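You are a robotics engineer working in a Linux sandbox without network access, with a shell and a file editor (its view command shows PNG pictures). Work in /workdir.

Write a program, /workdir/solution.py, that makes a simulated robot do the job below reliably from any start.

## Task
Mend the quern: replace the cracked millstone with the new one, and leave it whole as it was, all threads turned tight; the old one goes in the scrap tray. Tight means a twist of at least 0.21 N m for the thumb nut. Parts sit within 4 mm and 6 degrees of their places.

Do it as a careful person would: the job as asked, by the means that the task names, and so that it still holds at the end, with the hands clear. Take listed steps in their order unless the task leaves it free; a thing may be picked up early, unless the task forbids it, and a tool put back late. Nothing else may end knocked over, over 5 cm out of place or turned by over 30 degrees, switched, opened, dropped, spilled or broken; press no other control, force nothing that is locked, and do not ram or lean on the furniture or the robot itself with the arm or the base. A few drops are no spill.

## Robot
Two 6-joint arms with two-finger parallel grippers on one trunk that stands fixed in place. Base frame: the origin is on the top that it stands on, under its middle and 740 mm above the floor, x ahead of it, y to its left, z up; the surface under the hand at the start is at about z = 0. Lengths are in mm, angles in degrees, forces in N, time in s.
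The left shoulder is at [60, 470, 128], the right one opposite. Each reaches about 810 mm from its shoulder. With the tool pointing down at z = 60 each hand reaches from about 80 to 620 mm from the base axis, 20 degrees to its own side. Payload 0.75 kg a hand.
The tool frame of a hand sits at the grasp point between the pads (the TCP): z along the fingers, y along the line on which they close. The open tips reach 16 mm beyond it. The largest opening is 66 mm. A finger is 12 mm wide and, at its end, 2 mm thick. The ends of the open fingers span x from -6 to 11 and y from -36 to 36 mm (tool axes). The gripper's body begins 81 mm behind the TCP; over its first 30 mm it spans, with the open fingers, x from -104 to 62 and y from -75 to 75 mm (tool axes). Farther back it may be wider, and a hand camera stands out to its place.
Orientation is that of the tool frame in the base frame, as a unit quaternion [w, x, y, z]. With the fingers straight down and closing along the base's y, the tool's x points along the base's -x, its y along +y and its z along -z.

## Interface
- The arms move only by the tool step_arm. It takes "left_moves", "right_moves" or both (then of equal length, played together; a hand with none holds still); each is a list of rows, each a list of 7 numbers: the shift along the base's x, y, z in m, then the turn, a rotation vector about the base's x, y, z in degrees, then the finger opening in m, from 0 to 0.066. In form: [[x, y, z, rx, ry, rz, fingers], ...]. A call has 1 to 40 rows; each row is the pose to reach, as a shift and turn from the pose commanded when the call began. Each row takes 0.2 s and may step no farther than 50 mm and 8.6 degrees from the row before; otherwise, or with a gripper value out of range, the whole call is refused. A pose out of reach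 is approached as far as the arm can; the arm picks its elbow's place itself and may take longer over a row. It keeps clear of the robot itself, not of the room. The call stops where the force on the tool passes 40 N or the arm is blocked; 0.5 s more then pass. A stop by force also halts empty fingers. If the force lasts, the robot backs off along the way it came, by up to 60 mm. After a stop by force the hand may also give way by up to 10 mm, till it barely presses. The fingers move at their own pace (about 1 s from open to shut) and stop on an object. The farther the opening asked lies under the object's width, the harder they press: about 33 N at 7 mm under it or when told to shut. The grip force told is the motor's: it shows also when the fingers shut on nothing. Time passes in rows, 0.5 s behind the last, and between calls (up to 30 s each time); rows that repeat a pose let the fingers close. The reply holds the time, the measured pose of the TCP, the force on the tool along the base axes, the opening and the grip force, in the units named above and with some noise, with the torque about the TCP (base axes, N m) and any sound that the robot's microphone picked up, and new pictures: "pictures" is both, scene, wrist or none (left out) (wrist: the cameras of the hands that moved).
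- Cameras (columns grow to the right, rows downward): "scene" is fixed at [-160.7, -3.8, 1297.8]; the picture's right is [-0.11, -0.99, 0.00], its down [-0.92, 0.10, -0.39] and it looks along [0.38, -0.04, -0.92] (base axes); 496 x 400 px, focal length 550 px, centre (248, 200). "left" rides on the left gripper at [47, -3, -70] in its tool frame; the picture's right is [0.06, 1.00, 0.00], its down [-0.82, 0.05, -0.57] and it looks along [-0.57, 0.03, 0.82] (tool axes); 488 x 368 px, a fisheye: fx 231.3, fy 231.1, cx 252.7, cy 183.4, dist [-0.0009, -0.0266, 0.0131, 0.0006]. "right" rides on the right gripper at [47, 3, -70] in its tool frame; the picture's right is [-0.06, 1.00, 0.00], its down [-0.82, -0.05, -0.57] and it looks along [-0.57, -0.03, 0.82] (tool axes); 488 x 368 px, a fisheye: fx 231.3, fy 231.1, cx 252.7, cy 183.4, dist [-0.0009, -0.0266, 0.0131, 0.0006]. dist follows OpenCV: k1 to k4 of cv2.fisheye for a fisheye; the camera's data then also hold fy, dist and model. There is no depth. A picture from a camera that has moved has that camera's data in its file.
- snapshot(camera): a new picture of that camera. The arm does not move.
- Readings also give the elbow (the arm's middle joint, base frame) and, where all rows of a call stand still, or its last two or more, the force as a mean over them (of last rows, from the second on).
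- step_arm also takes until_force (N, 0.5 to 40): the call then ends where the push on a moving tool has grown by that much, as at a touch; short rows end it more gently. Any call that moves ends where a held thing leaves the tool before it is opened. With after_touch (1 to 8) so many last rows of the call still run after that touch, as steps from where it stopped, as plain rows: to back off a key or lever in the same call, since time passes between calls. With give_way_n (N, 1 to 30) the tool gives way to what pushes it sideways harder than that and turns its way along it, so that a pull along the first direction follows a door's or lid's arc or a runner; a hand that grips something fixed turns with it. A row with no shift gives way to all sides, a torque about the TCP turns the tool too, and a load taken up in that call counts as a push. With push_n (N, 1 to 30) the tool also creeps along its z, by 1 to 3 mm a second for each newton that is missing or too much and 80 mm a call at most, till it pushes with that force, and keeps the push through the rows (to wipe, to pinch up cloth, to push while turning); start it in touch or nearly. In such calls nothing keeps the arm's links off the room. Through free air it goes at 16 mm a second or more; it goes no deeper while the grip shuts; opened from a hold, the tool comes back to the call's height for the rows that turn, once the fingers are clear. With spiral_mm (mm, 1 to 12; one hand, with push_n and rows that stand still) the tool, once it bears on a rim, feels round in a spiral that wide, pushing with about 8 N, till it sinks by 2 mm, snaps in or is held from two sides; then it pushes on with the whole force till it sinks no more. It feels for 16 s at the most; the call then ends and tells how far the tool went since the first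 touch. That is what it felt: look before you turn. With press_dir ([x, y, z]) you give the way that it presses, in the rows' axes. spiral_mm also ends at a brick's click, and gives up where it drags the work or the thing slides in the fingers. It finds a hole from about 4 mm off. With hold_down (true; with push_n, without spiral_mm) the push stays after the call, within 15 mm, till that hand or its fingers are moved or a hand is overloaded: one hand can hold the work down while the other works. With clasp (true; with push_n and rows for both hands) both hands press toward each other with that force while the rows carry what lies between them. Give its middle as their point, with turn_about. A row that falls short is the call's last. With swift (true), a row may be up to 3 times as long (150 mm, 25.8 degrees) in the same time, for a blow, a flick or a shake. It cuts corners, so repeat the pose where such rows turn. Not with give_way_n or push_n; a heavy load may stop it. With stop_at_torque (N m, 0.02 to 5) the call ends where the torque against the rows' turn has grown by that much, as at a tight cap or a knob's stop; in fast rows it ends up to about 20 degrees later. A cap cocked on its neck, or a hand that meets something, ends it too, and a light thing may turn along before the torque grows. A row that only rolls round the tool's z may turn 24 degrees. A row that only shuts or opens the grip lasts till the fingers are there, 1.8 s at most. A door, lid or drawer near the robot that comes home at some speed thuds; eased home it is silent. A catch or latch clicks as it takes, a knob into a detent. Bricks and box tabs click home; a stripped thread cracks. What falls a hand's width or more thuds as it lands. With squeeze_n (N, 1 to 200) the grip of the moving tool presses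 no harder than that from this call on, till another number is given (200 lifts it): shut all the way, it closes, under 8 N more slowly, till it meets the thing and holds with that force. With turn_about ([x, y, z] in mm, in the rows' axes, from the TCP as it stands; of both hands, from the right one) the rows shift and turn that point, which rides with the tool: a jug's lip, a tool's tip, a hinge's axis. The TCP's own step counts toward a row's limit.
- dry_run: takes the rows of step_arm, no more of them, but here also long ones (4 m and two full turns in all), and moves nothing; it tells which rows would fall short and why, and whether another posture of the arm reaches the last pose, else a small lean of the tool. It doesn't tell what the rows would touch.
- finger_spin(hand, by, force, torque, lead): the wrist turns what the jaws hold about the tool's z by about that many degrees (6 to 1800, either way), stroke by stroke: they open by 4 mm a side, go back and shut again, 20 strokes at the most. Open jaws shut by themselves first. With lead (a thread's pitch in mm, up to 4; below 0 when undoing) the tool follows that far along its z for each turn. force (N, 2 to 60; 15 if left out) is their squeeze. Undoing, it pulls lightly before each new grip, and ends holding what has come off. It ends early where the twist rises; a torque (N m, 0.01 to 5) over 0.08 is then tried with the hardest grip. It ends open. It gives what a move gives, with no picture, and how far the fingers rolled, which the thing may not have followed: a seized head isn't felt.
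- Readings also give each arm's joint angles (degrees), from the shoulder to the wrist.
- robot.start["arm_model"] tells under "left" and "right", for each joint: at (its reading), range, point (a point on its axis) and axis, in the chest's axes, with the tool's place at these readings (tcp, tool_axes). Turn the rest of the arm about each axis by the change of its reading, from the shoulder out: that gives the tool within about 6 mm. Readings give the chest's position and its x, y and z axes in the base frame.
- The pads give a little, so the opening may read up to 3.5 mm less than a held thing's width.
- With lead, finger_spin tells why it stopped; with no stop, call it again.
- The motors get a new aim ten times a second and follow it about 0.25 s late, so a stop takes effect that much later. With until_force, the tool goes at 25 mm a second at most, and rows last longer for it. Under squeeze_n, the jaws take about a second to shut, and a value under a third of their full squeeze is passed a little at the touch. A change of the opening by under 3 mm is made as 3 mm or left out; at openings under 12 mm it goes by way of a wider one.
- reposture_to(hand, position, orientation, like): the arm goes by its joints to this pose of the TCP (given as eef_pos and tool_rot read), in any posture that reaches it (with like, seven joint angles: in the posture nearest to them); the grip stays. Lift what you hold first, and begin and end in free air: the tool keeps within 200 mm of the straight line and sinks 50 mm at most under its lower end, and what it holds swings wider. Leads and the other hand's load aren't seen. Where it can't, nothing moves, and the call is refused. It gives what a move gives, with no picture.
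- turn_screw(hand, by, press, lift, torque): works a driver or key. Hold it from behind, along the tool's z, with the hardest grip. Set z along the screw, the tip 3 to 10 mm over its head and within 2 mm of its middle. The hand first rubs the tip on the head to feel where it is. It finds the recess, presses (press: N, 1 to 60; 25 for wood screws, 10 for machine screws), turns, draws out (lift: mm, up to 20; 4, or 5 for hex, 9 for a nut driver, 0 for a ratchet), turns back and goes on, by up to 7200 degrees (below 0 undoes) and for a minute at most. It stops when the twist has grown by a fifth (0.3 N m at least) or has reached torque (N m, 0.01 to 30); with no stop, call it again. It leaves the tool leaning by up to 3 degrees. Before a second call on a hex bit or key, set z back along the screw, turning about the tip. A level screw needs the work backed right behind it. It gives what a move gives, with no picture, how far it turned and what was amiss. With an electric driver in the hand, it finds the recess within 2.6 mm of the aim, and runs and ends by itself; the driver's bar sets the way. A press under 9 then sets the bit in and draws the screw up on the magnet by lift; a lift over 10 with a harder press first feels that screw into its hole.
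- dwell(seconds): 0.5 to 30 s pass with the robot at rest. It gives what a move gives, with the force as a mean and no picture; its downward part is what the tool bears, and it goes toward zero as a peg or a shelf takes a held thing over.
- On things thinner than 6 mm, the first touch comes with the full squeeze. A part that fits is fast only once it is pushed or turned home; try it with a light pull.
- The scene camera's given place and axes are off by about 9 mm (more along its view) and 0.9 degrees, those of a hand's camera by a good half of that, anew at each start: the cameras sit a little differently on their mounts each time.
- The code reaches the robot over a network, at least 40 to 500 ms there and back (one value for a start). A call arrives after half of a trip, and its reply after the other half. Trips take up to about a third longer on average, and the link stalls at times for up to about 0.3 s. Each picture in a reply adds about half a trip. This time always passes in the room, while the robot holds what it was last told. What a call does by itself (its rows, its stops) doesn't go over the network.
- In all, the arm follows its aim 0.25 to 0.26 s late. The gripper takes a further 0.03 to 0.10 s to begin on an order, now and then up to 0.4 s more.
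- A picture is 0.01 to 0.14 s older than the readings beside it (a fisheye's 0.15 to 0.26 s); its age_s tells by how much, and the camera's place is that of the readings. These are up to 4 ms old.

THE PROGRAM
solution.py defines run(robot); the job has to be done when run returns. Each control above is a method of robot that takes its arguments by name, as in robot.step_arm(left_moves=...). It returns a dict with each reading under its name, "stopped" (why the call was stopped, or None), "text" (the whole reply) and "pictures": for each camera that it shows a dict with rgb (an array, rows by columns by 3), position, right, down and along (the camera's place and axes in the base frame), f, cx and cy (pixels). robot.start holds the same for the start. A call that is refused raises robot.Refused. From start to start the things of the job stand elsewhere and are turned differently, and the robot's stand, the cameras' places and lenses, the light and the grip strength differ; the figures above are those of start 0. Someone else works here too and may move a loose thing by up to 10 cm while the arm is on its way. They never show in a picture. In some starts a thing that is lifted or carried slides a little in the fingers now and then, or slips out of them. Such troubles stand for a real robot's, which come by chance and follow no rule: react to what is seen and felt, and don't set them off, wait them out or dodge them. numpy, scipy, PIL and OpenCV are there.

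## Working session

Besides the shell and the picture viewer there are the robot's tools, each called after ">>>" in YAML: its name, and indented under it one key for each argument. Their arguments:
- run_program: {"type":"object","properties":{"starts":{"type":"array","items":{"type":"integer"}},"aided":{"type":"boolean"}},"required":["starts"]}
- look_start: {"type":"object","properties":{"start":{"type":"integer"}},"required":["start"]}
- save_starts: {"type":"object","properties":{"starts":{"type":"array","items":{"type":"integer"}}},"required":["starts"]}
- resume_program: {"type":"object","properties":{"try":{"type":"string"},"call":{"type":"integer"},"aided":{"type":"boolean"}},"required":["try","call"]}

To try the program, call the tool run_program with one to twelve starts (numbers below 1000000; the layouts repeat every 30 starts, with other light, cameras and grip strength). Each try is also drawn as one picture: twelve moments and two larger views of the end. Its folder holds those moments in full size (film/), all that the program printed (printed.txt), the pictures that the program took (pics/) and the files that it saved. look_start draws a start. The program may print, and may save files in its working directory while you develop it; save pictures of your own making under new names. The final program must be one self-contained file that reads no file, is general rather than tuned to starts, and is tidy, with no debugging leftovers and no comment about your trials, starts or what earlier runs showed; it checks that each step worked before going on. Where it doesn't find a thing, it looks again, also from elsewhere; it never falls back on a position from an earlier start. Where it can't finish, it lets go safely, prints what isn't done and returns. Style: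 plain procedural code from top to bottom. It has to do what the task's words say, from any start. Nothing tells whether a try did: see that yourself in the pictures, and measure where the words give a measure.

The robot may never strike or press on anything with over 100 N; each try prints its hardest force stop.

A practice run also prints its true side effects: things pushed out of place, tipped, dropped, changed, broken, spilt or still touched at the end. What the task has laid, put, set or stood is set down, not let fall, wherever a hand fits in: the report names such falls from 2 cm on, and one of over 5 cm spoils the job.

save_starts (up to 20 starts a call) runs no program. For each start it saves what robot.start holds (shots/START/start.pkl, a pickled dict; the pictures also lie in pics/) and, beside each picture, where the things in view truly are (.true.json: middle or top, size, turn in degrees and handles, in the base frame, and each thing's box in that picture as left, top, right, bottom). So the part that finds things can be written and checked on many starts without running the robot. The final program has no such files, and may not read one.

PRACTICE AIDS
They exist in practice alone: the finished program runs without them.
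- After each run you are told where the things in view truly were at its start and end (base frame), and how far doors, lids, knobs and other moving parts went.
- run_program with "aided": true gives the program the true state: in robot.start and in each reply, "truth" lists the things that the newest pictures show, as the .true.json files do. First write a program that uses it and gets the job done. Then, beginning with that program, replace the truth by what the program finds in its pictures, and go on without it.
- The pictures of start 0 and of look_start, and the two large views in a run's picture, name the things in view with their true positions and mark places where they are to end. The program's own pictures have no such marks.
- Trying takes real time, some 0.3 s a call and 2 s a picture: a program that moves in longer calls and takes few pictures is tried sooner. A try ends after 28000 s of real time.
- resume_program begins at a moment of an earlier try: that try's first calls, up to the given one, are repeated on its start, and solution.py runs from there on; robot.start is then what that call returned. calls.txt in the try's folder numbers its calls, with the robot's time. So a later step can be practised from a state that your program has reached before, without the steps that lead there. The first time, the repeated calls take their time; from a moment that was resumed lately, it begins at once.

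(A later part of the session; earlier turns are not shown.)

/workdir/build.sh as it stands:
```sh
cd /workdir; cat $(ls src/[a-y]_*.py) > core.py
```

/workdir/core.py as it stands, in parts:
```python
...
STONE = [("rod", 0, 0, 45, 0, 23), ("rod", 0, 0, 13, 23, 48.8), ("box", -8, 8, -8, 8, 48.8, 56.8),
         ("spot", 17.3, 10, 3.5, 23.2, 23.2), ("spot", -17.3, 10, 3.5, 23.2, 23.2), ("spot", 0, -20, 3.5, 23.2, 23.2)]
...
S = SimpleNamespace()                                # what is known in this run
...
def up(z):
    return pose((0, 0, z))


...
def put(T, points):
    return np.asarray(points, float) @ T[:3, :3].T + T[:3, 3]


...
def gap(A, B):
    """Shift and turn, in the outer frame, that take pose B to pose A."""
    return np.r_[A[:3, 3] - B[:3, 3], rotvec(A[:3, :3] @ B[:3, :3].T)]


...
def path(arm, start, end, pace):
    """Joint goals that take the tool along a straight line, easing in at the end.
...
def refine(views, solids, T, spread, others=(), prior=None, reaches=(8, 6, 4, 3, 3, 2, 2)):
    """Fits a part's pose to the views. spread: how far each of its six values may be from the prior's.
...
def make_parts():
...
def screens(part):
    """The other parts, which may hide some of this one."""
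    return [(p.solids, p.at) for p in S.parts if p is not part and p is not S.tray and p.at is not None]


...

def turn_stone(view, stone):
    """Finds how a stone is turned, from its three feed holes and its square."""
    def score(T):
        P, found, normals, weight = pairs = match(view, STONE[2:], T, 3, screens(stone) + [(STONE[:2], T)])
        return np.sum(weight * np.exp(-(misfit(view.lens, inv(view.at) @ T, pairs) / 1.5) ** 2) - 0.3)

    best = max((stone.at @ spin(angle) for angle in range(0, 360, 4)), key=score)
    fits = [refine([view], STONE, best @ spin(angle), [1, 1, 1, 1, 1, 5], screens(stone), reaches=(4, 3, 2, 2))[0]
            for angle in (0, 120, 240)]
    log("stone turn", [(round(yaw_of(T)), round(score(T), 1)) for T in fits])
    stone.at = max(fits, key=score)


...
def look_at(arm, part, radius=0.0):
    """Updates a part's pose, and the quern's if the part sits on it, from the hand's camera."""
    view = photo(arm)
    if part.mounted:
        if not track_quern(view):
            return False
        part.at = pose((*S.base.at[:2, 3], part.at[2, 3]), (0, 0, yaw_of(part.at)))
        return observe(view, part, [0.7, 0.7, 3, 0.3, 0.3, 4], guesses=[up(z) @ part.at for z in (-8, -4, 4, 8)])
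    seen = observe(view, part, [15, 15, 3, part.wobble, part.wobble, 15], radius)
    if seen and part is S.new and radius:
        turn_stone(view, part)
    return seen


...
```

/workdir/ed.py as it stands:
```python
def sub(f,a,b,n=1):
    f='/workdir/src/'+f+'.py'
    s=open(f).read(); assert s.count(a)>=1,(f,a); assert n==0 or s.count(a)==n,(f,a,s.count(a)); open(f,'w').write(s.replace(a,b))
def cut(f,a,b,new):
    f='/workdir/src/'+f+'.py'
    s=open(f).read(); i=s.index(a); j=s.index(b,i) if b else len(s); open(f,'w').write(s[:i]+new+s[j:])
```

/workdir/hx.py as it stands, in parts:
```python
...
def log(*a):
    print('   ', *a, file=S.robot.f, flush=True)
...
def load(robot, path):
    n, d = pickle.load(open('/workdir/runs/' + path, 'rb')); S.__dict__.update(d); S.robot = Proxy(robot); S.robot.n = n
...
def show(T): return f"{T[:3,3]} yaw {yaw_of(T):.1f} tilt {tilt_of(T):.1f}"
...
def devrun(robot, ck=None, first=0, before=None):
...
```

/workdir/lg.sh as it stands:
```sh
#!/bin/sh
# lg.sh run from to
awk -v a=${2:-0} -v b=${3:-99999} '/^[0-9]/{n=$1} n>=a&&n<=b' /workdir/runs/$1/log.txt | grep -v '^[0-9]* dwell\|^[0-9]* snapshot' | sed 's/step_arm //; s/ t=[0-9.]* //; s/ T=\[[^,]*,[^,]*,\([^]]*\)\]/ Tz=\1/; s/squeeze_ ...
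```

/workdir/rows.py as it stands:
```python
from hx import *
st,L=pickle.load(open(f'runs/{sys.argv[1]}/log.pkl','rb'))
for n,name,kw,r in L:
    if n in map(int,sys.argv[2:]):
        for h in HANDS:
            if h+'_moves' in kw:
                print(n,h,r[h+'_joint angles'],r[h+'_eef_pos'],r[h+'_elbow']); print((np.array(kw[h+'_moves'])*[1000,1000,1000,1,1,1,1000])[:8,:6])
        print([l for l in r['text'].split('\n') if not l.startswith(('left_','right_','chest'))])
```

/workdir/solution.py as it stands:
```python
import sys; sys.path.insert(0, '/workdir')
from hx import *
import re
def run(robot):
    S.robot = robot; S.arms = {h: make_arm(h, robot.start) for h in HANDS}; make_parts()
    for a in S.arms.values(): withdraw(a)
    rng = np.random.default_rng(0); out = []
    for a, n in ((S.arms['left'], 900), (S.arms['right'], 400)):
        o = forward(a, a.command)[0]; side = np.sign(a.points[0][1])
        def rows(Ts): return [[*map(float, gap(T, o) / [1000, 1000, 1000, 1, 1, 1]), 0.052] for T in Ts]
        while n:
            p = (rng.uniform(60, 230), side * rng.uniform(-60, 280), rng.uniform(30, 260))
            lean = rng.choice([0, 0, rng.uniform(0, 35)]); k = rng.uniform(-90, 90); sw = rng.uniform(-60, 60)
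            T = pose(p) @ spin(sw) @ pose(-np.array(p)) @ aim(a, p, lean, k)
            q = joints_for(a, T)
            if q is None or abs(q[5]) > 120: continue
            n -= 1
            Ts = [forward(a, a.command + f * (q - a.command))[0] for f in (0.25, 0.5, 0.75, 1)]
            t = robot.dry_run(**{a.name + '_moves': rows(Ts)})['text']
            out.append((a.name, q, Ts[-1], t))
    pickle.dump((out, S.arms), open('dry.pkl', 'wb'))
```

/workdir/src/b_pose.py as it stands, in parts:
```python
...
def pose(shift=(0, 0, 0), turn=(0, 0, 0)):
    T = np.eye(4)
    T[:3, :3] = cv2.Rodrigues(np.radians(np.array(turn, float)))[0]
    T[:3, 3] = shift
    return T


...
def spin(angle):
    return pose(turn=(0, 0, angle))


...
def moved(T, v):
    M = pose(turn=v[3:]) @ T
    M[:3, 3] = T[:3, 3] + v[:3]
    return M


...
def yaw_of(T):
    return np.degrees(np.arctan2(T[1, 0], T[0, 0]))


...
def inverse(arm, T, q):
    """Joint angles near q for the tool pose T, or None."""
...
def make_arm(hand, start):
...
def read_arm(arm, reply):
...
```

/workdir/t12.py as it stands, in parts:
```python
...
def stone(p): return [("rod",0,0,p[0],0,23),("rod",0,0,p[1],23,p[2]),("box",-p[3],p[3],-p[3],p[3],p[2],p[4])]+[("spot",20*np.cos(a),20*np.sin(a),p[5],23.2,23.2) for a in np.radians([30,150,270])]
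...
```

```bash
cd /workdir; export OMP_NUM_THREADS=1; cat > e2.py <<'E'
from ed import *
sub('f_parts','''def turn_stone(view, stone):''','''def tilt_stone(view, stone):
    """Finds how a loose stone leans, as it does where it lies across the board's edge."""
    level = pose(put(stone.at, (0, 0, 23)), (0, 0, yaw_of(stone.at)))
    guesses = [stone.at] + [level @ spin(side) @ pose(turn=(tilt, 0, 0)) @ spin(-side) @ up(-23)
                            for tilt in (7, 14) for side in range(0, 360, 45)]
    fits = [refine([view], STONE[:2], T, [15, 15, 4, 5, 5, 0.1], screens(stone)) for T in guesses]
    return max(fits, key=lambda fit: fit[1])


def turn_stone(view, stone):''')
E
python3 e2.py; sh build.sh; cat > t_tilt.py <<'E'
from hx import *
make_parts()
for run in sys.argv[1:]:
  V=pickle.load(open(f'runs/{run}/views.pkl','rb'))
  L=open(f'runs/{run}/log.txt').read().split('\n'); ns=[]
  for i,l in enumerate(L):
    if 'new millstone seen' in l and 'snapshot' in L[i-1]: ns.append(int(L[i-1].split()[0]))
  for v in V:
    if v.n in ns[:5]:
        for p in S.parts: p.at=v.after[p.name][0]
        t=time.time(); T,s=tilt_stone(v,S.new); print(run,v.n,show(S.new.at),'->',show(T),T[:3,2]*100,'%.2f'%s,'%.1fs'%(time.time()-t))
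E
python3 t_tilt.py 021_start4 021_start10 021_start11
```

```text
021_start4 468 [171.5 144.9  11. ] yaw 101.9 tilt 0.0 -> [169.9 144.9  10.5] yaw 101.4 tilt 13.2 [-22.8  -1.1  97.4] 0.88 0.3s
021_start4 478 [169.9 144.6   9.4] yaw 48.5 tilt 3.1 -> [170.5 144.8  10.5] yaw 48.2 tilt 13.2 [-22.8  -1.6  97.3] 0.89 0.3s
021_start4 483 [170.  144.6   9.2] yaw 0.2 tilt 3.3 -> [171.4 144.9  10.7] yaw 0.2 tilt 13.3 [-23.1  -0.3  97.3] 0.94 0.3s
021_start4 486 [170.  145.5  10.8] yaw 101.2 tilt 8.1 -> [171.4 145.1  10.8] yaw 99.7 tilt 13.2 [-22.8  -0.8  97.4] 0.88 0.3s
021_start4 491 [169.9 144.4  10.7] yaw 99.9 tilt 13.0 -> [169.7 144.5  10.5] yaw 99.0 tilt 12.2 [-21.2  -0.5  97.7] 0.88 0.3s
021_start10 277 [272.5 272.4  12.1] yaw 26.2 tilt 0.1 -> [272.6 272.5  12.2] yaw 26.2 tilt 0.5 [ -0.8  -0.2 100. ] 0.87 0.3s
021_start10 281 [272.6 271.1  11.8] yaw 146.3 tilt 0.2 -> [272.6 271.1  11.7] yaw 146.3 tilt 0.4 [  0.2   0.6 100. ] 0.87 0.3s
021_start10 284 [272.5 270.6  11.6] yaw 146.3 tilt 0.4 -> [272.5 270.7  11.6] yaw 146.3 tilt 0.5 [  0.5   0.6 100. ] 0.83 0.3s
021_start10 289 [272.9 270.9  39.4] yaw 146.8 tilt 0.5 -> [272.8 270.9  39.5] yaw 146.8 tilt 0.7 [  1.    0.7 100. ] 0.81 0.3s
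021_start10 295 [363.2  80.  142. ] yaw -106.7 tilt 1.4 -> [363.2  80.  142. ] yaw -106.7 tilt 1.4 [  1.8  -1.6 100. ] 0.81 0.3s
021_start11 276 [204.8 220.9  11.7] yaw 102.6 tilt 0.3 -> [205.  220.4  11.5] yaw 102.6 tilt 1.3 [ -1.2   1.9 100. ] 0.87 0.3s
021_start11 279 [204.7 220.   11.5] yaw 102.9 tilt 0.4 -> [204.6 220.2  11.6] yaw 102.9 tilt 0.3 [ -0.1  -0.5 100. ] 0.83 0.3s
021_start11 283 [204.9 219.7  11.5] yaw 102.9 tilt 0.5 -> [204.9 219.8  11.6] yaw 102.8 tilt 0.5 [ -0.8   0.1 100. ] 0.84 0.3s
021_start11 288 [203.8 219.7  37.3] yaw 103.0 tilt 0.5 -> [203.7 219.7  37.5] yaw 103.1 tilt 0.3 [ -0.3   0.4 100. ] 0.84 0.3s
021_start11 293 [205.3 221.8  11.6] yaw 98.9 tilt 0.6 -> [205.5 220.6  11.1] yaw 98.9 tilt 2.6 [-1.7  4.3 99.9] 0.94 0.3s
```

```bash
cd /workdir; export OMP_NUM_THREADS=1; cat > e3.py <<'E'
from ed import *
sub('f_parts','''    """Finds how a loose stone leans, as it does where it lies across the board's edge."""''','''    """Finds how a loose stone leans, as it does across the board's edge. Tells whether it was seen."""''')
sub('f_parts','''    return max(fits, key=lambda fit: fit[1])


def turn_stone''','''    T, sure = max(fits, key=lambda fit: fit[1] + 0.06 * (fit is fits[0]))
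    log("stone tilt %.2f" % sure, show(T))
    if sure > 0.6:
        stone.at = T
    return sure > 0.6


def turn_stone''')
sub('g_hands','''    if seen and part is S.new and radius:
        turn_stone(view, part)
''','''    if radius and part.solids is STONE:
        seen |= tilt_stone(view, part)
        if seen and part is S.new:
            turn_stone(view, part)
''')
E
python3 e3.py; sh build.sh; cat > stub.py <<'E'
import sys; sys.path.insert(0, '/workdir')
from hx import *
def run(robot): devrun(robot)
E
cp stub.py solution.py
```

```text
(no output)
```

>>> run_program:
  starts: [14,15,4,18]
  aided: true

```text
start 14: the program crashed; ended at 438 s after 281 calls; force stops 0; side effects: mm stone old is still touched; picture: runs/028_start14/film.png
truly, at the start (base frame, mm): quern base middle [335.0, 81.0, 75.0], turned -75.0 degrees; millstone middle [117.0, 173.0, 36.0], turned 174.0 degrees; quern crank middle [333.0, 88.0, 140.0], turned -75.0 degrees; thumb nut middle [333.0, 90.0, 130.0], turned -75.0 degrees; cracked millstone middle [333.0, 90.0, 94.0], turned -75.0 degrees; scrap top [272.0, -154.0, 15.0], turned -82.0 degrees; scrap tray middle [272.0, -154.0, 22.0], turned -82.0 degrees; quern board middle [314.0, 47.0, 6.0], turned -82.0 degrees; quern leaflet middle [654.0, 0.0, 133.0], turned -90.0 degrees
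truly, at the end (base frame, mm): quern base middle [335.0, 84.0, 75.0], turned -74.0 degrees; millstone middle [117.0, 173.0, 36.0], turned 174.0 degrees; quern crank middle [262.0, 260.0, 36.0], turned -1.0 degrees; thumb nut middle [389.0, 275.0, 18.0], turned -171.0 degrees; cracked millstone middle [335.0, 97.0, 164.0], turned -74.0 degrees; quern board middle [314.0, 47.0, 6.0], turned -82.0 degrees; scrap tray middle [272.0, -154.0, 22.0], turned -82.0 degrees; quern leaflet middle [654.0, 0.0, 133.0], turned -90.0 degrees
CHECKPOINT 0 74
CHECKPOINT 1 195
The crank slipped out of the fingers; looking for it.
CHECKPOINT 2 249
calls 281 real 486 cpu 30
Traceback (most recent call last):
  File "solution.py", line 3, in run
    def run(robot): devrun(robot)
                    ~~~~~~^^^^^^^
  File "/workdir/hx.py", line 88, in devrun
    action(); tr(*ALL); save(str(k + 1))
    ~~~~~~^^
  File "/workdir/core.py", line 1401, in scrap_old_stone
    shift(arm, S.old, lambda: swung(arm, S.old, S.tray.at @ up(4)), scrap)
    ~~~~~^^^^^^^^^^^^^^^^^^^^^^^^^^^^^^^^^^^^^^^^^^^^^^^^^^^^^^^^^^^^^^^^^
  File "/workdir/core.py", line 1341, in shift
    if deliver(arm):
       ~~~~~~~^^^^^
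  File "/workdir/core.py", line 1377, in scrap
    travel(arm, leaned(arm, pose(T[:3, 0] * [-85, -85, 0]) @ T))
    ~~~~~~^^^^^^^^^^^^^^^^^^^^^^^^^^^^^^^^^^^^^^^^^^^^^^^^^^^^^^
  File "/workdir/core.py", line 349, in travel
    raise Stuck(f"the {arm.name} arm's way is blocked")
core.Stuck: the right arm's way is blocked

start 15: the program ran to its end; ended at 893 s after 556 calls; force stops 0; side effects: none; picture: runs/028_start15/film.png
truly, at the start (base frame, mm): quern base middle [299.0, -6.0, 75.0], turned -102.0 degrees; millstone middle [127.0, 166.0, 38.0], turned 159.0 degrees; quern crank middle [300.0, 1.0, 140.0], turned -102.0 degrees; thumb nut middle [301.0, 3.0, 130.0], turned -102.0 degrees; cracked millstone middle [301.0, 3.0, 94.0], turned -102.0 degrees; scrap top [234.0, -200.0, 15.0], turned -88.0 degrees; scrap tray middle [234.0, -200.0, 22.0], turned -88.0 degrees; quern board middle [298.0, -5.0, 6.0], turned -88.0 degrees; quern leaflet middle [656.0, -33.0, 133.0], turned -92.0 degrees
truly, at the end (base frame, mm): quern base middle [294.0, 2.0, 75.0], turned -102.0 degrees; millstone middle [296.0, 11.0, 94.0], turned -102.0 degrees; quern crank middle [296.0, 10.0, 139.0], turned -102.0 degrees; thumb nut middle [296.0, 11.0, 130.0], turned -124.0 degrees; cracked millstone middle [232.0, -200.0, 44.0], turned -103.0 degrees; scrap top [234.0, -199.0, 15.0], turned -88.0 degrees; scrap tray middle [234.0, -199.0, 22.0], turned -88.0 degrees
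CHECKPOINT 0 72
The thumb nut slipped out of the fingers; looking for it.
CHECKPOINT 1 205
CHECKPOINT 2 240
CHECKPOINT 3 286
CHECKPOINT 4 339
CHECKPOINT 5 399
CHECKPOINT 6 550
mended
calls 556 real 1131 cpu 35

start 4: the program crashed; ended at 622 s after 440 calls; force stops 1, the hardest at 42 N; side effects: mm stone old is still touched; picture: runs/028_start4/film.png
truly, at the start (base frame, mm): quern base middle [360.0, 40.0, 75.0], turned -85.0 degrees; millstone middle [164.0, 147.0, 39.0], turned -139.0 degrees; quern crank middle [360.0, 47.0, 140.0], turned -85.0 degrees; thumb nut middle [359.0, 49.0, 130.0], turned -85.0 degrees; cracked millstone middle [359.0, 49.0, 94.0], turned -85.0 degrees; scrap top [265.0, -178.0, 15.0], turned -89.0 degrees; scrap tray middle [265.0, -178.0, 22.0], turned -89.0 degrees; quern board middle [331.0, 16.0, 6.0], turned -89.0 degrees; quern leaflet middle [654.0, 7.0, 133.0], turned -86.0 degrees
truly, at the end (base frame, mm): quern base middle [362.0, 46.0, 75.0], turned -82.0 degrees; millstone middle [163.0, 148.0, 38.0], turned -139.0 degrees; quern crank middle [308.0, 220.0, 36.0], turned -15.0 degrees; thumb nut middle [421.0, 239.0, 18.0], turned -159.0 degrees; cracked millstone middle [360.0, 55.0, 94.0], turned -83.0 degrees; scrap top [265.0, -177.0, 15.0], turned -89.0 degrees; quern board middle [330.0, 17.0, 6.0], turned -89.0 degrees; scrap tray middle [265.0, -177.0, 22.0], turned -89.0 degrees; quern leaflet middle [654.0, 7.0, 133.0], turned -86.0 degrees
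CHECKPOINT 0 78
CHECKPOINT 1 185
CHECKPOINT 2 220
calls 440 real 804 cpu 53
Traceback (most recent call last):
  File "solution.py", line 3, in run
    def run(robot): devrun(robot)
                    ~~~~~~^^^^^^^
  File "/workdir/hx.py", line 88, in devrun
    action(); tr(*ALL); save(str(k + 1))
    ~~~~~~^^
  File "/workdir/core.py", line 1401, in scrap_old_stone
    shift(arm, S.old, lambda: swung(arm, S.old, S.tray.at @ up(4)), scrap)
    ~~~~~^^^^^^^^^^^^^^^^^^^^^^^^^^^^^^^^^^^^^^^^^^^^^^^^^^^^^^^^^^^^^^^^^
  File "/workdir/core.py", line 1337, in shift
    pick(arm, part, place)
    ~~~~^^^^^^^^^^^^^^^^^^
  File "/workdir/core.py", line 1041, in pick
    raise Stuck(f"the {part.name} could not be gripped")
core.Stuck: the cracked millstone could not be gripped

start 18: the program ran to its end; ended at 814 s after 516 calls; force stops 0; side effects: none; picture: runs/028_start18/film.png
truly, at the start (base frame, mm): quern base middle [298.0, 70.0, 75.0], turned -103.0 degrees; millstone middle [213.0, 339.0, 36.0], turned -118.0 degrees; quern crank middle [299.0, 78.0, 140.0], turned -103.0 degrees; thumb nut middle [300.0, 80.0, 130.0], turned -103.0 degrees; cracked millstone middle [300.0, 80.0, 94.0], turned -103.0 degrees; scrap top [276.0, -146.0, 15.0], turned -85.0 degrees; scrap tray middle [276.0, -146.0, 22.0], turned -85.0 degrees; quern board middle [330.0, 52.0, 6.0], turned -85.0 degrees; quern leaflet middle [651.0, 42.0, 133.0], turned -88.0 degrees
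truly, at the end (base frame, mm): quern base middle [295.0, 76.0, 75.0], turned -102.0 degrees; millstone middle [297.0, 86.0, 94.0], turned -102.0 degrees; quern crank middle [296.0, 85.0, 139.0], turned -102.0 degrees; thumb nut middle [297.0, 86.0, 130.0], turned -49.0 degrees; cracked millstone middle [273.0, -149.0, 44.0], turned -145.0 degrees; scrap top [275.0, -145.0, 15.0], turned -85.0 degrees; scrap tray middle [275.0, -145.0, 22.0], turned -85.0 degrees
CHECKPOINT 0 72
CHECKPOINT 1 177
CHECKPOINT 2 214
CHECKPOINT 3 264
CHECKPOINT 4 334
CHECKPOINT 5 379
CHECKPOINT 6 511
mended
calls 516 real 1022 cpu 33
```

```bash
cd /workdir; export OMP_NUM_THREADS=1; python3 sm.py 028; sh lg.sh 028_start14 249 290 200
```

```text
== 028_start14
 ck 74 195 249 t 438.1 fmax (23, 242)
  216 STOPPED stopped in row 7 (left hand): the held thing left the tool; the commanded pose is  | 216  # heard: thud | 277 STOPPED stopped in row 7 (right hand): the arm was blocked; the commanded pose is now the  | 281 calls 281 real 486 cpu 30
  P: ~~~~~~^^^^^^^^^^^^^^^^^^^^^^^^^^^^^^^^^^^^^^^^^^^^^^^^^^^^^^ / File "/workdir/core.py", line 349, in travel / raise Stuck(f"the {arm.name} arm's way is blocked") / core.Stuck: the right arm's way is blocked
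== 028_start15
 ck 72 205 240 286 339 399 550 t 892.6 fmax (22, 448)
 low 455:nut:0.47
  167 STOPPED stopped in row 20 (left hand): the held thing left the tool; the commanded pose is | 167  # heard: thud | 335 on0F -1.1 | 395 on0T -1.4 | 446 on0T 12.8 | 447  # the left tool went since the first touch: [-1.6, 1.3, -0.5] | 455 on1T -0.7 | 456 STOPPED stopped in row 6 (left hand): the held thing left the tool; the commanded pose is  | 545 tight 0.38 | 550 mended | 556 calls 556 real 1131 cpu 35
  P: The thumb nut slipped out of the fingers; looking for it.
== 028_start18
 ck 72 177 214 264 334 379 511 t 814.3 fmax (15, 237)
  330 on0F -0.1 | 375 on0T -1.1 | 425 on0T 9.0 | 506 tight 0.4 | 511 mended | 516 calls 516 real 1022 cpu 33
== 028_start4
 ck 78 185 220 t 621.7 fmax (36, 256)
  257 STOPPED stopped in row 2 (right hand): the force on the tool passed its limit at 42 N (the | 440 calls 440 real 804 cpu 53
  P: ~~~~^^^^^^^^^^^^^^^^^^ / File "/workdir/core.py", line 1041, in pick / raise Stuck(f"the {part.name} could not be gripped") / core.Stuck: the cracked millstone could not be gripped
 crank seen 0.74 [258.6 259.8 11.8] yaw -0.3 tilt 0.8 change [-0.2 -0. 1.2 -0.5 -0.1 -0.1]
 truth quern base [335.0, 84.0, 75.0] yaw -74.0 tilt 0
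 truth millstone [117.0, 173.0, 36.0] yaw 174.0 tilt 10
 truth cracked millstone [333.0, 93.0, 94.0] yaw -74.0 tilt 0
 truth quern crank [262.0, 260.0, 36.0] yaw -1.0 tilt 0
 truth thumb nut [389.0, 275.0, 18.0] yaw -171.0 tilt 0
 truth scrap tray [272.0, -154.0, 22.0] yaw -82.0 tilt 0
 CHECKPOINT 2 249
250 l rows=7 at=[259.2 262.3 206.3] tilt=[-0.4 1. ] j7=47.8 F=[0.9, -0.7, -3.0] Tz= 0.01 w=52.4/0.1
251 l rows=13 at=[289.4 439.8 251.7] tilt=[-0.3 -1. ] j7=2.0 F=[-0.7, -0.4, -2.7] Tz= -0.02 w=52.4/0.0
252 r rows=20 at=[322.8 3.1 181.1] tilt=[ 15.4 -21.2] j7=33.0 F=[-2.5, -5.2, -0.2] Tz= -0.04 w=52.1/0.1
253 r rows=8 at=[330.2 96.9 157.8] tilt=[ 22.5 -21.2] j7=26.8 F=[-2.1, -7.1, -1.4] Tz= 0.04 w=52.1/0.1
254 r rows=2 at=[330. 98. 145.2] tilt=[ 22.8 -21.2] j7=27.4 F=[2.9, 7.4, 0.6] Tz= 0.0 w=52.1/0.0
 quern seen 0.70 [332.6 94.8 10.7] yaw -73.3 tilt 0.0
 cracked millstone seen 0.79 [332.6 95.5 64.5] yaw -73.3 tilt 0.1 change [ 0. 0.7 -0.2 -0.1 -0. -0. ]
257 r rows=2 at=[331.9 94.8 131.3] tilt=[ 22.8 -22. ] j7=29.5 F=[4.0, 8.0, 0.1] Tz= -0.05 w=52.1/0.1
 quern seen 0.66 [332.7 95.1 10.6] yaw -73.3 tilt 0.1
 cracked millstone seen 0.71 [332.6 95.8 64.3] yaw -73.1 tilt 0.1 change [-0.1 0.7 -0.2 -0. -0. 0.2]
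260 r rows=4 at=[331.7 94.9 113.7] tilt=[ 23.6 -22.2] j7=30.6 F=[-0.3, 1.1, 1.9] Tz= -0.07 w=52.1/0.0
261 r rows=3 at=[332. 96.3 108.3] tilt=[ 23.4 -22.1] j7=30.5 F=[0.0, -0.2, 1.5] Tz= -0.03 w=52.1/0.0
262 r rows=2 at=[332. 95.8 107.5] tilt=[ 23.5 -21.8] j7=29.8 F=[-0.2, 0.3, 1.9] Tz= -0.02 w=52.1/0.1
 quern seen 0.58 [332.9 95.1 10.5] yaw -73.4 tilt 0.0
 cracked millstone seen 0.63 [332.8 95.9 64.3] yaw -73.2 tilt 0.1 change [-0.1 0.7 0.2 -0.1 -0.1 -0. ]
265 r rows=2 at=[332.2 95.2 106.7] tilt=[ 23.6 -21.6] j7=29.5 F=[-1.0, -0.5, 6.4] Tz= -0.02 w=26.7/32.9
266 r rows=3 at=[331.4 92.6 107.3] tilt=[ 22.5 -21.4] j7=29.5 F=[1.3, 2.9, -9.5] Tz= 0.02 w=26.7/33.1
267 r rows=3 at=[331.3 93.1 110. ] tilt=[ 22.6 -21. ] j7=28.7 F=[0.3, 0.4, -8.1] Tz= 0.05 w=26.7/32.4
268 r rows=5 at=[331.8 94. 124.2] tilt=[ 22.8 -21.1] j7=27.9 F=[-0.7, -0.9, -10.0] Tz= 0.06 w=26.7/33.3
269 r rows=5 at=[331.8 94.5 132.7] tilt=[ 22.8 -21. ] j7=27.0 F=[-0.1, 0.2, -10.6] Tz= 0.05 w=26.7/33.0
270 r rows=5 at=[332.3 95.6 145.2] tilt=[ 23. -21.2] j7=27.2 F=[1.1, 1.9, -10.1] Tz= 0.04 w=26.7/32.8
271 r rows=5 at=[332.5 96.3 158.7] tilt=[ 23.2 -21.1] j7=26.2 F=[2.6, 7.4, -10.8] Tz= 0.0 w=26.7/33.4
272 r rows=5 at=[332.5 96.7 176.6] tilt=[ 23.3 -21.6] j7=26.2 F=[3.7, 10.2, -11.1] Tz= 0.01 w=26.7/33.0
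273 r rows=4 at=[334.5 96.5 191.6] tilt=[ 23.7 -22.3] j7=25.7 F=[7.6, 17.3, -8.0] Tz= 0.01 w=26.7/32.9
 cracked millstone seen 0.75 [334.7 97.6 149.3] yaw -73.4 tilt 1.1 change [-0.3 0.2 -0.9 -0.9 1.5 -0.1]
276 r rows=8 at=[333.6 95.7 220. ] tilt=[ 24.7 -22.7] j7=24.9 F=[2.1, 5.5, -7.2] Tz= -0.01 w=26.7/32.9
277 r rows=20 at=[334.2 89.3 195.4] tilt=[ 22.1 -21.8] j7=26.3 F=[-2.2, -3.8, -6.9] Tz= 0.02 w=26.7/33.2 STOPPED stopped in row 7 (right hand): the arm was blocked; the commanded pose is now the measu
278 r rows=6 at=[334.1 90.9 192.3] tilt=[ 20.5 -20.7] j7=25.3 F=[-4.2, -8.0, -8.2] Tz= 0.05 w=26.7/32.9
279 r rows=12 at=[334.4 93.4 196. ] tilt=[ 19.5 -20. ] j7=23.8 F=[-3.6, -9.7, -8.9] Tz= 0.06 w=26.7/32.7
280 r rows=14 at=[336. 96.5 192.3] tilt=[ 18.2 -19.6] j7=22.6 F=[-3.2, -7.3, -8.5] Tz= 0.08 w=26.7/32.8
281 r rows=14 at=[334.3 100.4 176.8] tilt=[ 18.1 -19.5] j7=23.5 F=[8.3, 20.9, 0.5] Tz= -0.05 w=26.7/33.0
 calls 281 real 486 cpu 30
```

```bash
cd /workdir; sh lg.sh 028_start4 220 275 200
```

```text
 crank seen 0.78 [307.1 218.4 11. ] yaw -15.4 tilt 0.5 change [-0.8 0.1 0.6 -0. 0.6 -0.2]
 truth quern base [363.0, 45.0, 75.0] yaw -82.0 tilt 0
 truth millstone [164.0, 147.0, 38.0] yaw -139.0 tilt 13
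 truth cracked millstone [361.0, 55.0, 94.0] yaw -82.0 tilt 0
 truth quern crank [308.0, 219.0, 36.0] yaw -15.0 tilt 0
 truth thumb nut [421.0, 238.0, 18.0] yaw -159.0 tilt 0
 truth scrap tray [265.0, -178.0, 22.0] yaw -89.0 tilt 0
 CHECKPOINT 2 220
221 l rows=7 at=[307.5 219.4 206.1] tilt=[-0.3 -0.8] j7=28.2 F=[0.5, 0.3, -2.2] Tz= 0.03 w=52.5/0.0
222 l rows=10 at=[288.4 439.5 257.2] tilt=[-0.1 -1.6] j7=-1.8 F=[2.1, -0.5, 1.1] Tz= -0.02 w=52.5/0.1
223 r rows=20 at=[ 324.1 -168.4 208.9] tilt=[ 9.9 -8.6] j7=90.5 F=[-3.0, -2.9, -1.2] Tz= 0.0 w=52.0/0.1
224 r rows=17 at=[357.8 48.7 164.4] tilt=[21.7 -8.8] j7=138.4 F=[-3.8, -6.2, -1.9] Tz= -0.03 w=52.0/0.1
225 r rows=2 at=[359.7 50.3 153.3] tilt=[22.5 -8.8] j7=138.7 F=[4.4, 7.5, 1.8] Tz= 0.02 w=52.0/0.1
 quern seen 0.71 [362.5 53.5 10.2] yaw -82.0 tilt 0.1
 cracked millstone seen 0.73 [362.2 54.1 63.9] yaw -82.2 tilt 0.1 change [-0.3 0.7 -0.2 -0.1 -0. -0.3]
228 r rows=3 at=[358.4 50. 129.1] tilt=[22.3 -9.2] j7=139.0 F=[0.0, 0.2, 0.2] Tz= 0.0 w=52.0/0.0
 quern seen 0.74 [362.5 53.4 9.9] yaw -82.0 tilt 0.1
 cracked millstone seen 0.70 [362.2 54. 63.9] yaw -82.4 tilt 0.1 change [-0.3 0.6 0.3 -0.1 -0. -0.1]
231 r rows=4 at=[359.3 49.4 109. ] tilt=[22.1 -9. ] j7=138.7 F=[0.3, 1.2, 1.9] Tz= 0.01 w=52.0/0.0
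232 r rows=2 at=[359.1 49.5 108.4] tilt=[22. -9.1] j7=139.2 F=[-2.5, -5.0, 4.2] Tz= -0.01 w=51.9/0.1
233 r rows=2 at=[359.2 49.7 108.5] tilt=[22.1 -9.2] j7=138.6 F=[-1.5, -1.5, 10.1] Tz= 0.14 w=52.2/0.4
234 r rows=2 at=[359.9 50.3 108.3] tilt=[22.4 -9.2] j7=138.2 F=[-1.2, -2.1, 10.2] Tz= 0.13 w=52.1/0.2
235 r rows=2 at=[360. 50.3 108.3] tilt=[22.4 -9.2] j7=138.3 F=[-2.6, -3.7, 13.1] Tz= 0.12 w=52.1/0.0
236 r rows=2 at=[360. 50.2 108.1] tilt=[22.4 -9.2] j7=138.7 F=[-4.8, -7.6, 13.6] Tz= 0.11 w=52.1/0.2
 quern seen 0.75 [362.6 53.6 9.7] yaw -82.1 tilt 0.2
 cracked millstone seen 0.75 [362.4 54.2 63.7] yaw -82.5 tilt 0.2 change [-0.3 0.6 0. -0.2 -0.1 -0.1]
239 r rows=2 at=[360. 50.3 108.1] tilt=[22.1 -9.3] j7=139.0 F=[-4.3, -7.7, 15.6] Tz= 0.08 w=52.1/0.5
240 r rows=2 at=[360.1 50.3 108.1] tilt=[22.2 -9.2] j7=138.8 F=[-2.7, -5.0, 18.5] Tz= 0.21 w=52.2/0.4
241 r rows=2 at=[360.1 50.3 108.2] tilt=[22.4 -9.6] j7=139.0 F=[-1.9, -4.4, 20.8] Tz= 0.19 w=52.3/1.3
242 r rows=2 at=[359.9 50.3 108.1] tilt=[22.8 -9.5] j7=138.6 F=[-2.3, -3.8, 19.2] Tz= 0.11 w=52.0/0.1
243 r rows=2 at=[359.7 50.3 108.1] tilt=[22.5 -9.6] j7=139.3 F=[-3.7, -5.0, 17.9] Tz= 0.08 w=51.6/0.0
 quern seen 0.72 [362.9 53.7 9.6] yaw -81.9 tilt 0.1
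 cracked millstone seen 0.75 [362.5 54.4 63.7] yaw -82.3 tilt 0.3 change [-0.4 0.7 0.1 -0.2 -0.1 -0.1]
246 r rows=2 at=[359.9 50.2 108. ] tilt=[22.4 -9.4] j7=139.1 F=[-3.9, -6.0, 21.1] Tz= 0.08 w=51.8/0.0
247 r rows=2 at=[359.9 50.4 108. ] tilt=[22.5 -9.5] j7=139.0 F=[-5.2, -8.0, 21.5] Tz= 0.04 w=51.8/0.1
248 r rows=2 at=[359.9 50.4 108. ] tilt=[22.5 -9.5] j7=138.9 F=[-4.1, -5.4, 24.9] Tz= 0.05 w=51.9/0.0
249 r rows=2 at=[359.9 50.7 108.1] tilt=[22.4 -9.3] j7=138.3 F=[-6.5, -10.1, 24.0] Tz= 0.07 w=51.9/0.1
250 r rows=2 at=[359.9 50.8 108. ] tilt=[22.4 -9.4] j7=138.4 F=[-5.7, -8.4, 24.2] Tz= 0.02 w=51.7/0.1
 quern seen 0.73 [362.6 53.9 9.6] yaw -81.9 tilt 0.1
 cracked millstone seen 0.70 [362.4 54.5 63.6] yaw -82.6 tilt 0.2 change [-0.1 0.6 -0.1 -0.1 -0. -0.2]
253 r rows=2 at=[360. 50.8 108. ] tilt=[22.4 -9.2] j7=138.2 F=[-3.9, -7.0, 29.5] Tz= 0.21 w=51.8/0.1
254 r rows=2 at=[360.1 50.5 107.8] tilt=[22.2 -9.3] j7=139.3 F=[-6.3, -9.0, 29.9] Tz= 0.13 w=51.8/0.1
255 r rows=2 at=[360.2 50.5 107.8] tilt=[22.2 -9.3] j7=139.3 F=[-5.1, -7.9, 32.7] Tz= 0.18 w=51.9/0.1
256 r rows=2 at=[360.2 50.7 107.8] tilt=[22.3 -9.3] j7=139.0 F=[-4.6, -7.1, 34.7] Tz= 0.16 w=52.0/0.0
257 r rows=2 at=[360.4 50.8 108.3] tilt=[22.5 -9.3] j7=138.6 F=[0.7, 1.2, 3.7] Tz= 0.03 w=52.0/0.4 STOPPED stopped in row 2 (right hand): the force on the tool passed its limit at 42 N (the readings a
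 quern seen 0.75 [362.9 54. 9.7] yaw -82.0 tilt 0.1
 cracked millstone seen 0.71 [362.7 54.6 63.8] yaw -82.3 tilt 0.2 change [-0.2 0.6 0. -0.2 -0.1 0.3]
260 r rows=4 at=[363.3 55.5 155.2] tilt=[22.8 -9.7] j7=139.4 F=[-1.3, -2.2, -2.4] Tz= 0.02 w=52.0/0.1
261 r rows=2 at=[360.6 51.2 151.2] tilt=[22.5 -9.4] j7=139.3 F=[2.0, 4.1, 0.1] Tz= 0.0 w=52.0/0.1
 quern seen 0.69 [362.6 54.1 10. ] yaw -81.9 tilt 0.1
 cracked millstone seen 0.72 [362.4 54.7 63.9] yaw -82.3 tilt 0.0 change [-0.2 0.6 -0.2 -0. 0. -0.1]
264 r rows=3 at=[358.3 47.3 127.9] tilt=[21.9 -8.8] j7=138.6 F=[0.9, 2.6, 1.8] Tz= 0.0 w=52.0/0.1
 quern seen 0.72 [363. 53.8 10.2] yaw -82.0 tilt 0.1
 cracked millstone seen 0.72 [362.7 54.4 64.3] yaw -82.5 tilt 0.1 change [-0.3 0.6 0.3 -0.1 -0.1 -0.2]
267 r rows=4 at=[359.1 46.9 111.6] tilt=[22.1 -9.2] j7=139.1 F=[0.0, 1.0, 2.0] Tz= -0.01 w=52.0/0.1
268 r rows=3 at=[360.1 48.8 108.7] tilt=[22.6 -9.5] j7=138.7 F=[0.2, -0.2, 4.5] Tz= -0.02 w=52.0/0.0
269 r rows=2 at=[360.5 49.6 108.7] tilt=[22.9 -9.5] j7=138.5 F=[-0.4, -0.7, 6.1] Tz= 0.01 w=52.0/0.0
270 r rows=2 at=[360.5 49.4 108.4] tilt=[22.6 -9.3] j7=139.1 F=[-2.7, -4.3, 6.0] Tz= 0.05 w=51.7/0.0
271 r rows=2 at=[360.6 49.6 108.4] tilt=[22.4 -9.2] j7=138.8 F=[-2.7, -5.5, 9.4] Tz= 0.03 w=51.8/0.0
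272 r rows=2 at=[360.6 49.7 108.4] tilt=[22.4 -9.3] j7=138.8 F=[-2.7, -6.4, 11.2] Tz= 0.09 w=52.0/0.1
 quern seen 0.71 [363. 54. 9.9] yaw -81.9 tilt 0.1
 cracked millstone seen 0.70 [362.8 54.7 64. ] yaw -82.4 tilt 0.2 change [-0.3 0.7 -0.1 -0.1 -0.1 0.1]
275 r rows=2 at=[360.8 50.3 108.6] tilt=[22.5 -9.6] j7=138.5 F=[-1.6, -5.1, 13.5] Tz= 0.13 w=52.2/0.8
```

```bash
cd /workdir; export OMP_NUM_THREADS=1; cat > cmdq.py <<'E'
from hx import *
r,a,b=sys.argv[1],int(sys.argv[2]),int(sys.argv[3]); h=sys.argv[4] if len(sys.argv)>4 else 'right'
st,L=pickle.load(open(f'runs/{r}/log.pkl','rb'))
arm=make_arm(h,st) if 'arm_model' in st else None
C=None
for m,name,kw,rep in L:
    if 'time' not in rep: continue
    read_arm(arm,rep)
    if name=='reposture_to' and kw['hand']==h:
        w,*v=kw['orientation']; s=np.linalg.norm(v); C=pose(kw['position'],np.array(v)/s*2*np.degrees(np.arctan2(s,w)))
    if name=='step_arm' and h+'_moves' in kw and C is not None:
        R=np.array(kw[h+'_moves'])*[1000,1000,1000,1,1,1,1000]
        C=moved(C,R[-1,:6])
        if a<=m<=b:
            qc=inverse(arm,C,arm.q)
            print(m,rep['time'],len(R),'last',R[-1,:3],'q',arm.q,'cmd-q',None if qc is None else qc-arm.q,'lag',gap(C,arm.read)[:3],'F',rep[h+'_wrist_force'],(rep['stopped'] or '')[:50])
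        if rep['stopped']: C=arm.read
E
python3 cmdq.py 028_start14 264 281; python3 rows.py 028_start14 277; python3 cmdq.py 028_start18 224 242
```

```text
265 408.3 2 last [0. 0. 0.] q [ 67.7  37.7  62.3 -14.7  51.1  29.5] cmd-q [-0.  -0.6 -0.2 -0.5  0.   0.1] lag [1.7 0.2 7.7] F [-1.0, -0.5, 6.4] 
266 409.6 3 last [-0.3 -0.2 27.2] q [ 67.8  37.8  61.7 -14.8  52.7  29.5] cmd-q [-0.1 -2.6 -0.9 -0.  -0.  -0.7] lag [ 2.2  2.7 34.2] F [1.3, 2.9, -9.5] 
267 410.8 3 last [ 1.7  1.5 10.1] q [ 67.7  37.8  61.  -14.2  53.4  28.7] cmd-q [-0.2 -3.1 -1.  -0.3 -0.6 -0.4] lag [ 4.1  3.7 41.5] F [0.3, 0.4, -8.1] 
268 412.5 5 last [-2.   1.7 20. ] q [ 67.7  37.4  59.  -13.8  55.4  27.9] cmd-q [ 0.1 -3.6 -0.8 -0.4 -1.1 -0.2] lag [ 1.5  4.5 47.3] F [-0.7, -0.9, -10.0] 
269 414.1 5 last [-0.3 -0.2 20.8] q [ 67.7  37.3  57.5 -13.6  57.   27. ] cmd-q [ 0.1 -4.3 -1.5 -0.4 -0.7  0.1] lag [ 1.2  3.9 59.6] F [-0.1, 0.2, -10.6] 
270 415.8 5 last [-0.5 -1.  20.1] q [ 67.7  37.3  55.4 -13.3  58.9  27.2] cmd-q [ 0.1 -5.1 -1.4 -0.5 -0.8  0.2] lag [ 0.2  1.8 67.1] F [1.1, 1.9, -10.1] 
271 417.4 5 last [-1.  -2.3 20.9] q [ 67.6  37.3  52.8 -12.8  61.3  26.2] cmd-q [ 0.2 -5.9 -1.1 -0.8 -0.9  0.3] lag [-1.1 -1.2 74.6] F [2.6, 7.4, -10.8] 
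272 419.1 5 last [-0.9 -3.2 21.8] q [ 67.8  37.3  49.6 -13.   64.2  26.2] cmd-q [ 0.2 -6.6 -0.5 -0.7 -1.3 -0.1] lag [-2.1 -4.7 78.4] F [3.7, 10.2, -11.1] 
273 420.5 4 last [ 0.8 -4.2 18.9] q [ 67.7  37.2  47.1 -13.3  66.   25.7] cmd-q [-0.1 -6.9 -1.   0.  -0.5 -0.4] lag [-3.2 -8.8 82.3] F [7.6, 17.3, -8.0] 
276 424.2 8 last [ 0.8  1.7 -0.1] q [ 67.8  37.   42.4 -12.9  69.8  24.9] cmd-q [-0.1 -4.2 -1.   0.  -0.3 -0.5] lag [-1.6 -6.1 53.9] F [2.1, 5.5, -7.2] 
277 426.1 20 last [ -2.  -58.    7.5] q [ 67.6  36.9  46.4 -13.2  68.7  26.3] cmd-q [ -0.9 -18.4  17.   -3.9  -6.6   6.9] lag [ -4.  -57.8  85.9] F [-2.2, -3.8, -6.9] stopped in row 7 (right hand): the arm was blocked
278 427.9 6 last [ 0.7  2.3 -0.8] q [ 67.5  39.3  42.  -12.6  72.5  25.3] cmd-q [ 0.  -0.1 -0.1 -0.3 -0.3 -0.2] lag [0.7 0.8 2.3] F [-4.2, -8.0, -8.2] 
279 431.0 12 last [0.6 1.8 1.7] q [ 67.6  42.3  35.5 -12.2  77.2  23.8] cmd-q [ 0.  -0.2  0.5 -0.4 -0.6  0.2] lag [1.  0.1 0.3] F [-3.6, -9.7, -8.9] 
280 434.6 14 last [ 0.7  2.3 -1.7] q [ 67.6  46.1  28.8 -12.2  81.4  22.6] cmd-q [ 0.  -0.6  0.7 -0.1 -0.4  0.2] lag [-0.  -0.7  2.4] F [-3.2, -7.3, -8.5] 
281 438.1 14 last [-2.8 -0.5 18. ] q [ 67.9  45.9  32.1 -12.4  78.5  23.5] cmd-q [ 0.  -4.4  2.3 -0.3 -1.4  0.3] lag [-1.1 -5.1 35.8] F [8.3, 20.9, 0.5] 
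277 right [67.5, 36.9, 0.0, 46.4, -13.2, 68.7, 26.3] [335.6, 85.8, 195.9] [147.0, -260.0, 332.1]
[[ -1.3  -6.3  15.2   1.4  -0.4  -0.6]
 [ -1.2  -8.4  15.    1.4  -0.4  -0.9]
 [ -1.2 -10.5  14.8   1.4  -0.4  -1.2]
 [ -1.2 -12.7  14.5   1.4  -0.3  -1.5]
 [ -1.1 -14.9  14.2   1.4  -0.3  -1.7]
 [ -1.2 -17.1  13.9   1.4  -0.3  -2. ]
 [ -1.2 -19.3  13.6   1.4  -0.3  -2.3]
 [ -1.2 -21.6  13.2   1.4  -0.2  -2.6]]
['time: 426.1', "right joints allow a turn about the tool's z of: [140.0, -200.0]", 'stops so far: 1', 'stopped in row 7 (right hand): the arm was blocked; the commanded pose is now the measured one']
225 381.2 4 last [ -1.5   1.4 -38.6] q [65.8 33.9 63.9  3.  56.4 -0.3] cmd-q [ 0.  -0.4 -0.   0.2 -0.5 -0.1] lag [-0.1  1.8  4.7] F [0.6, 0.5, 1.0] 
226 382.4 3 last [ 1.9 -0.6 -4.3] q [65.7 34.2 64.5  3.1 55.5 -0.6] cmd-q [-0.1 -0.6  0.4  0.3 -0.8 -0.2] lag [1.2 0.6 5. ] F [-0.1, 0.3, 1.6] 
229 385.4 2 last [0. 0. 0.] q [65.6 34.1 65.2  3.3 54.8 -0.6] cmd-q [-0.1 -0.5 -0.3  0.2 -0.1 -0.3] lag [1.2 1.4 7.7] F [-0.9, -2.6, 3.5] 
230 386.7 3 last [-0.8 -0.3 25.2] q [65.5 34.1 64.5  3.6 56.5 -0.9] cmd-q [ 0.  -2.3 -1.   0.  -0.1 -0.1] lag [ 1.3  3.5 30.9] F [1.0, 2.1, -9.2] 
231 388.0 3 last [-0.4  2.2 10.1] q [65.6 34.1 63.8  3.3 57.  -0.6] cmd-q [ 0.1 -2.7 -1.1 -0.  -0.3 -0.1] lag [ 0.8  4.4 37. ] F [1.5, 4.9, -6.0] 
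232 389.7 5 last [-0.9 -0.2 20. ] q [65.5 33.9 61.3  3.5 59.9 -1.1] cmd-q [ 0.2 -3.4 -0.9 -0.1 -0.8 -0.1] lag [-0.   4.  42.7] F [1.4, 1.4, -8.4] 
233 391.4 5 last [-0.7  0.  21.9] q [65.5 33.9 59.4  3.6 62.1 -1. ] cmd-q [ 0.3 -4.2 -1.2 -0.3 -0.9  0.2] lag [-0.5  3.9 54.5] F [1.6, 2.6, -9.2] 
234 393.1 5 last [-1.2 -1.1 19.9] q [65.6 33.7 57.5  3.2 63.9 -0.7] cmd-q [ 0.3 -5.  -1.3 -0.1 -1.   0. ] lag [-1.9  2.3 62.9] F [2.3, 3.9, -10.3] 
235 394.8 5 last [-1.5 -2.  19.9] q [65.7 33.6 55.6  3.1 65.8 -0.9] cmd-q [ 0.2 -5.6 -1.6  0.2 -0.8 -0.2] lag [-2.9  0.2 71.6] F [2.5, 5.9, -10.3] 
236 396.5 5 last [ 0.  -2.6 20. ] q [65.6 33.4 52.5  3.6 68.4 -1.1] cmd-q [ 0.1 -5.9 -1.3  0.1 -1.  -0.1] lag [-2.8 -3.2 72.8] F [3.5, 6.5, -6.6] 
237 397.9 4 last [-2.7  0.1 10.9] q [66.  33.3 49.9  3.4 69.6 -0.7] cmd-q [-0.  -5.2 -1.9  0.1  0.5 -0.2] lag [-3.1 -6.8 66.7] F [5.4, 12.3, -6.7] 
240 401.3 6 last [-0.4  0.6  5.4] q [65.9 32.5 45.1  3.8 73.7 -0.8] cmd-q [ 0.  -2.9 -1.1 -0.1 -0.3 -0.2] lag [-1.5 -3.6 38. ] F [1.4, 0.8, -6.9] 
241 406.0 20 last [ -3.8 -64.5   4.6] q [ 62.1  16.8  68.    8.4  66.2 -12.8] cmd-q [-0.3 -2.8 -0.1  0.5 -0.9 -0.5] lag [-0.8 -4.  28.9] F [3.8, 6.8, -3.7] 
242 410.1 17 last [ -5.6 -98.3  -7.9] q [ 53.4  -1.7  93.5  17.1  59.6 -33.3] cmd-q [-0.  -2.2 -0.4  0.3 -0.3 -0.2] lag [-2.4 -2.2 20.7] F [3.9, 5.5, -3.7] 
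```

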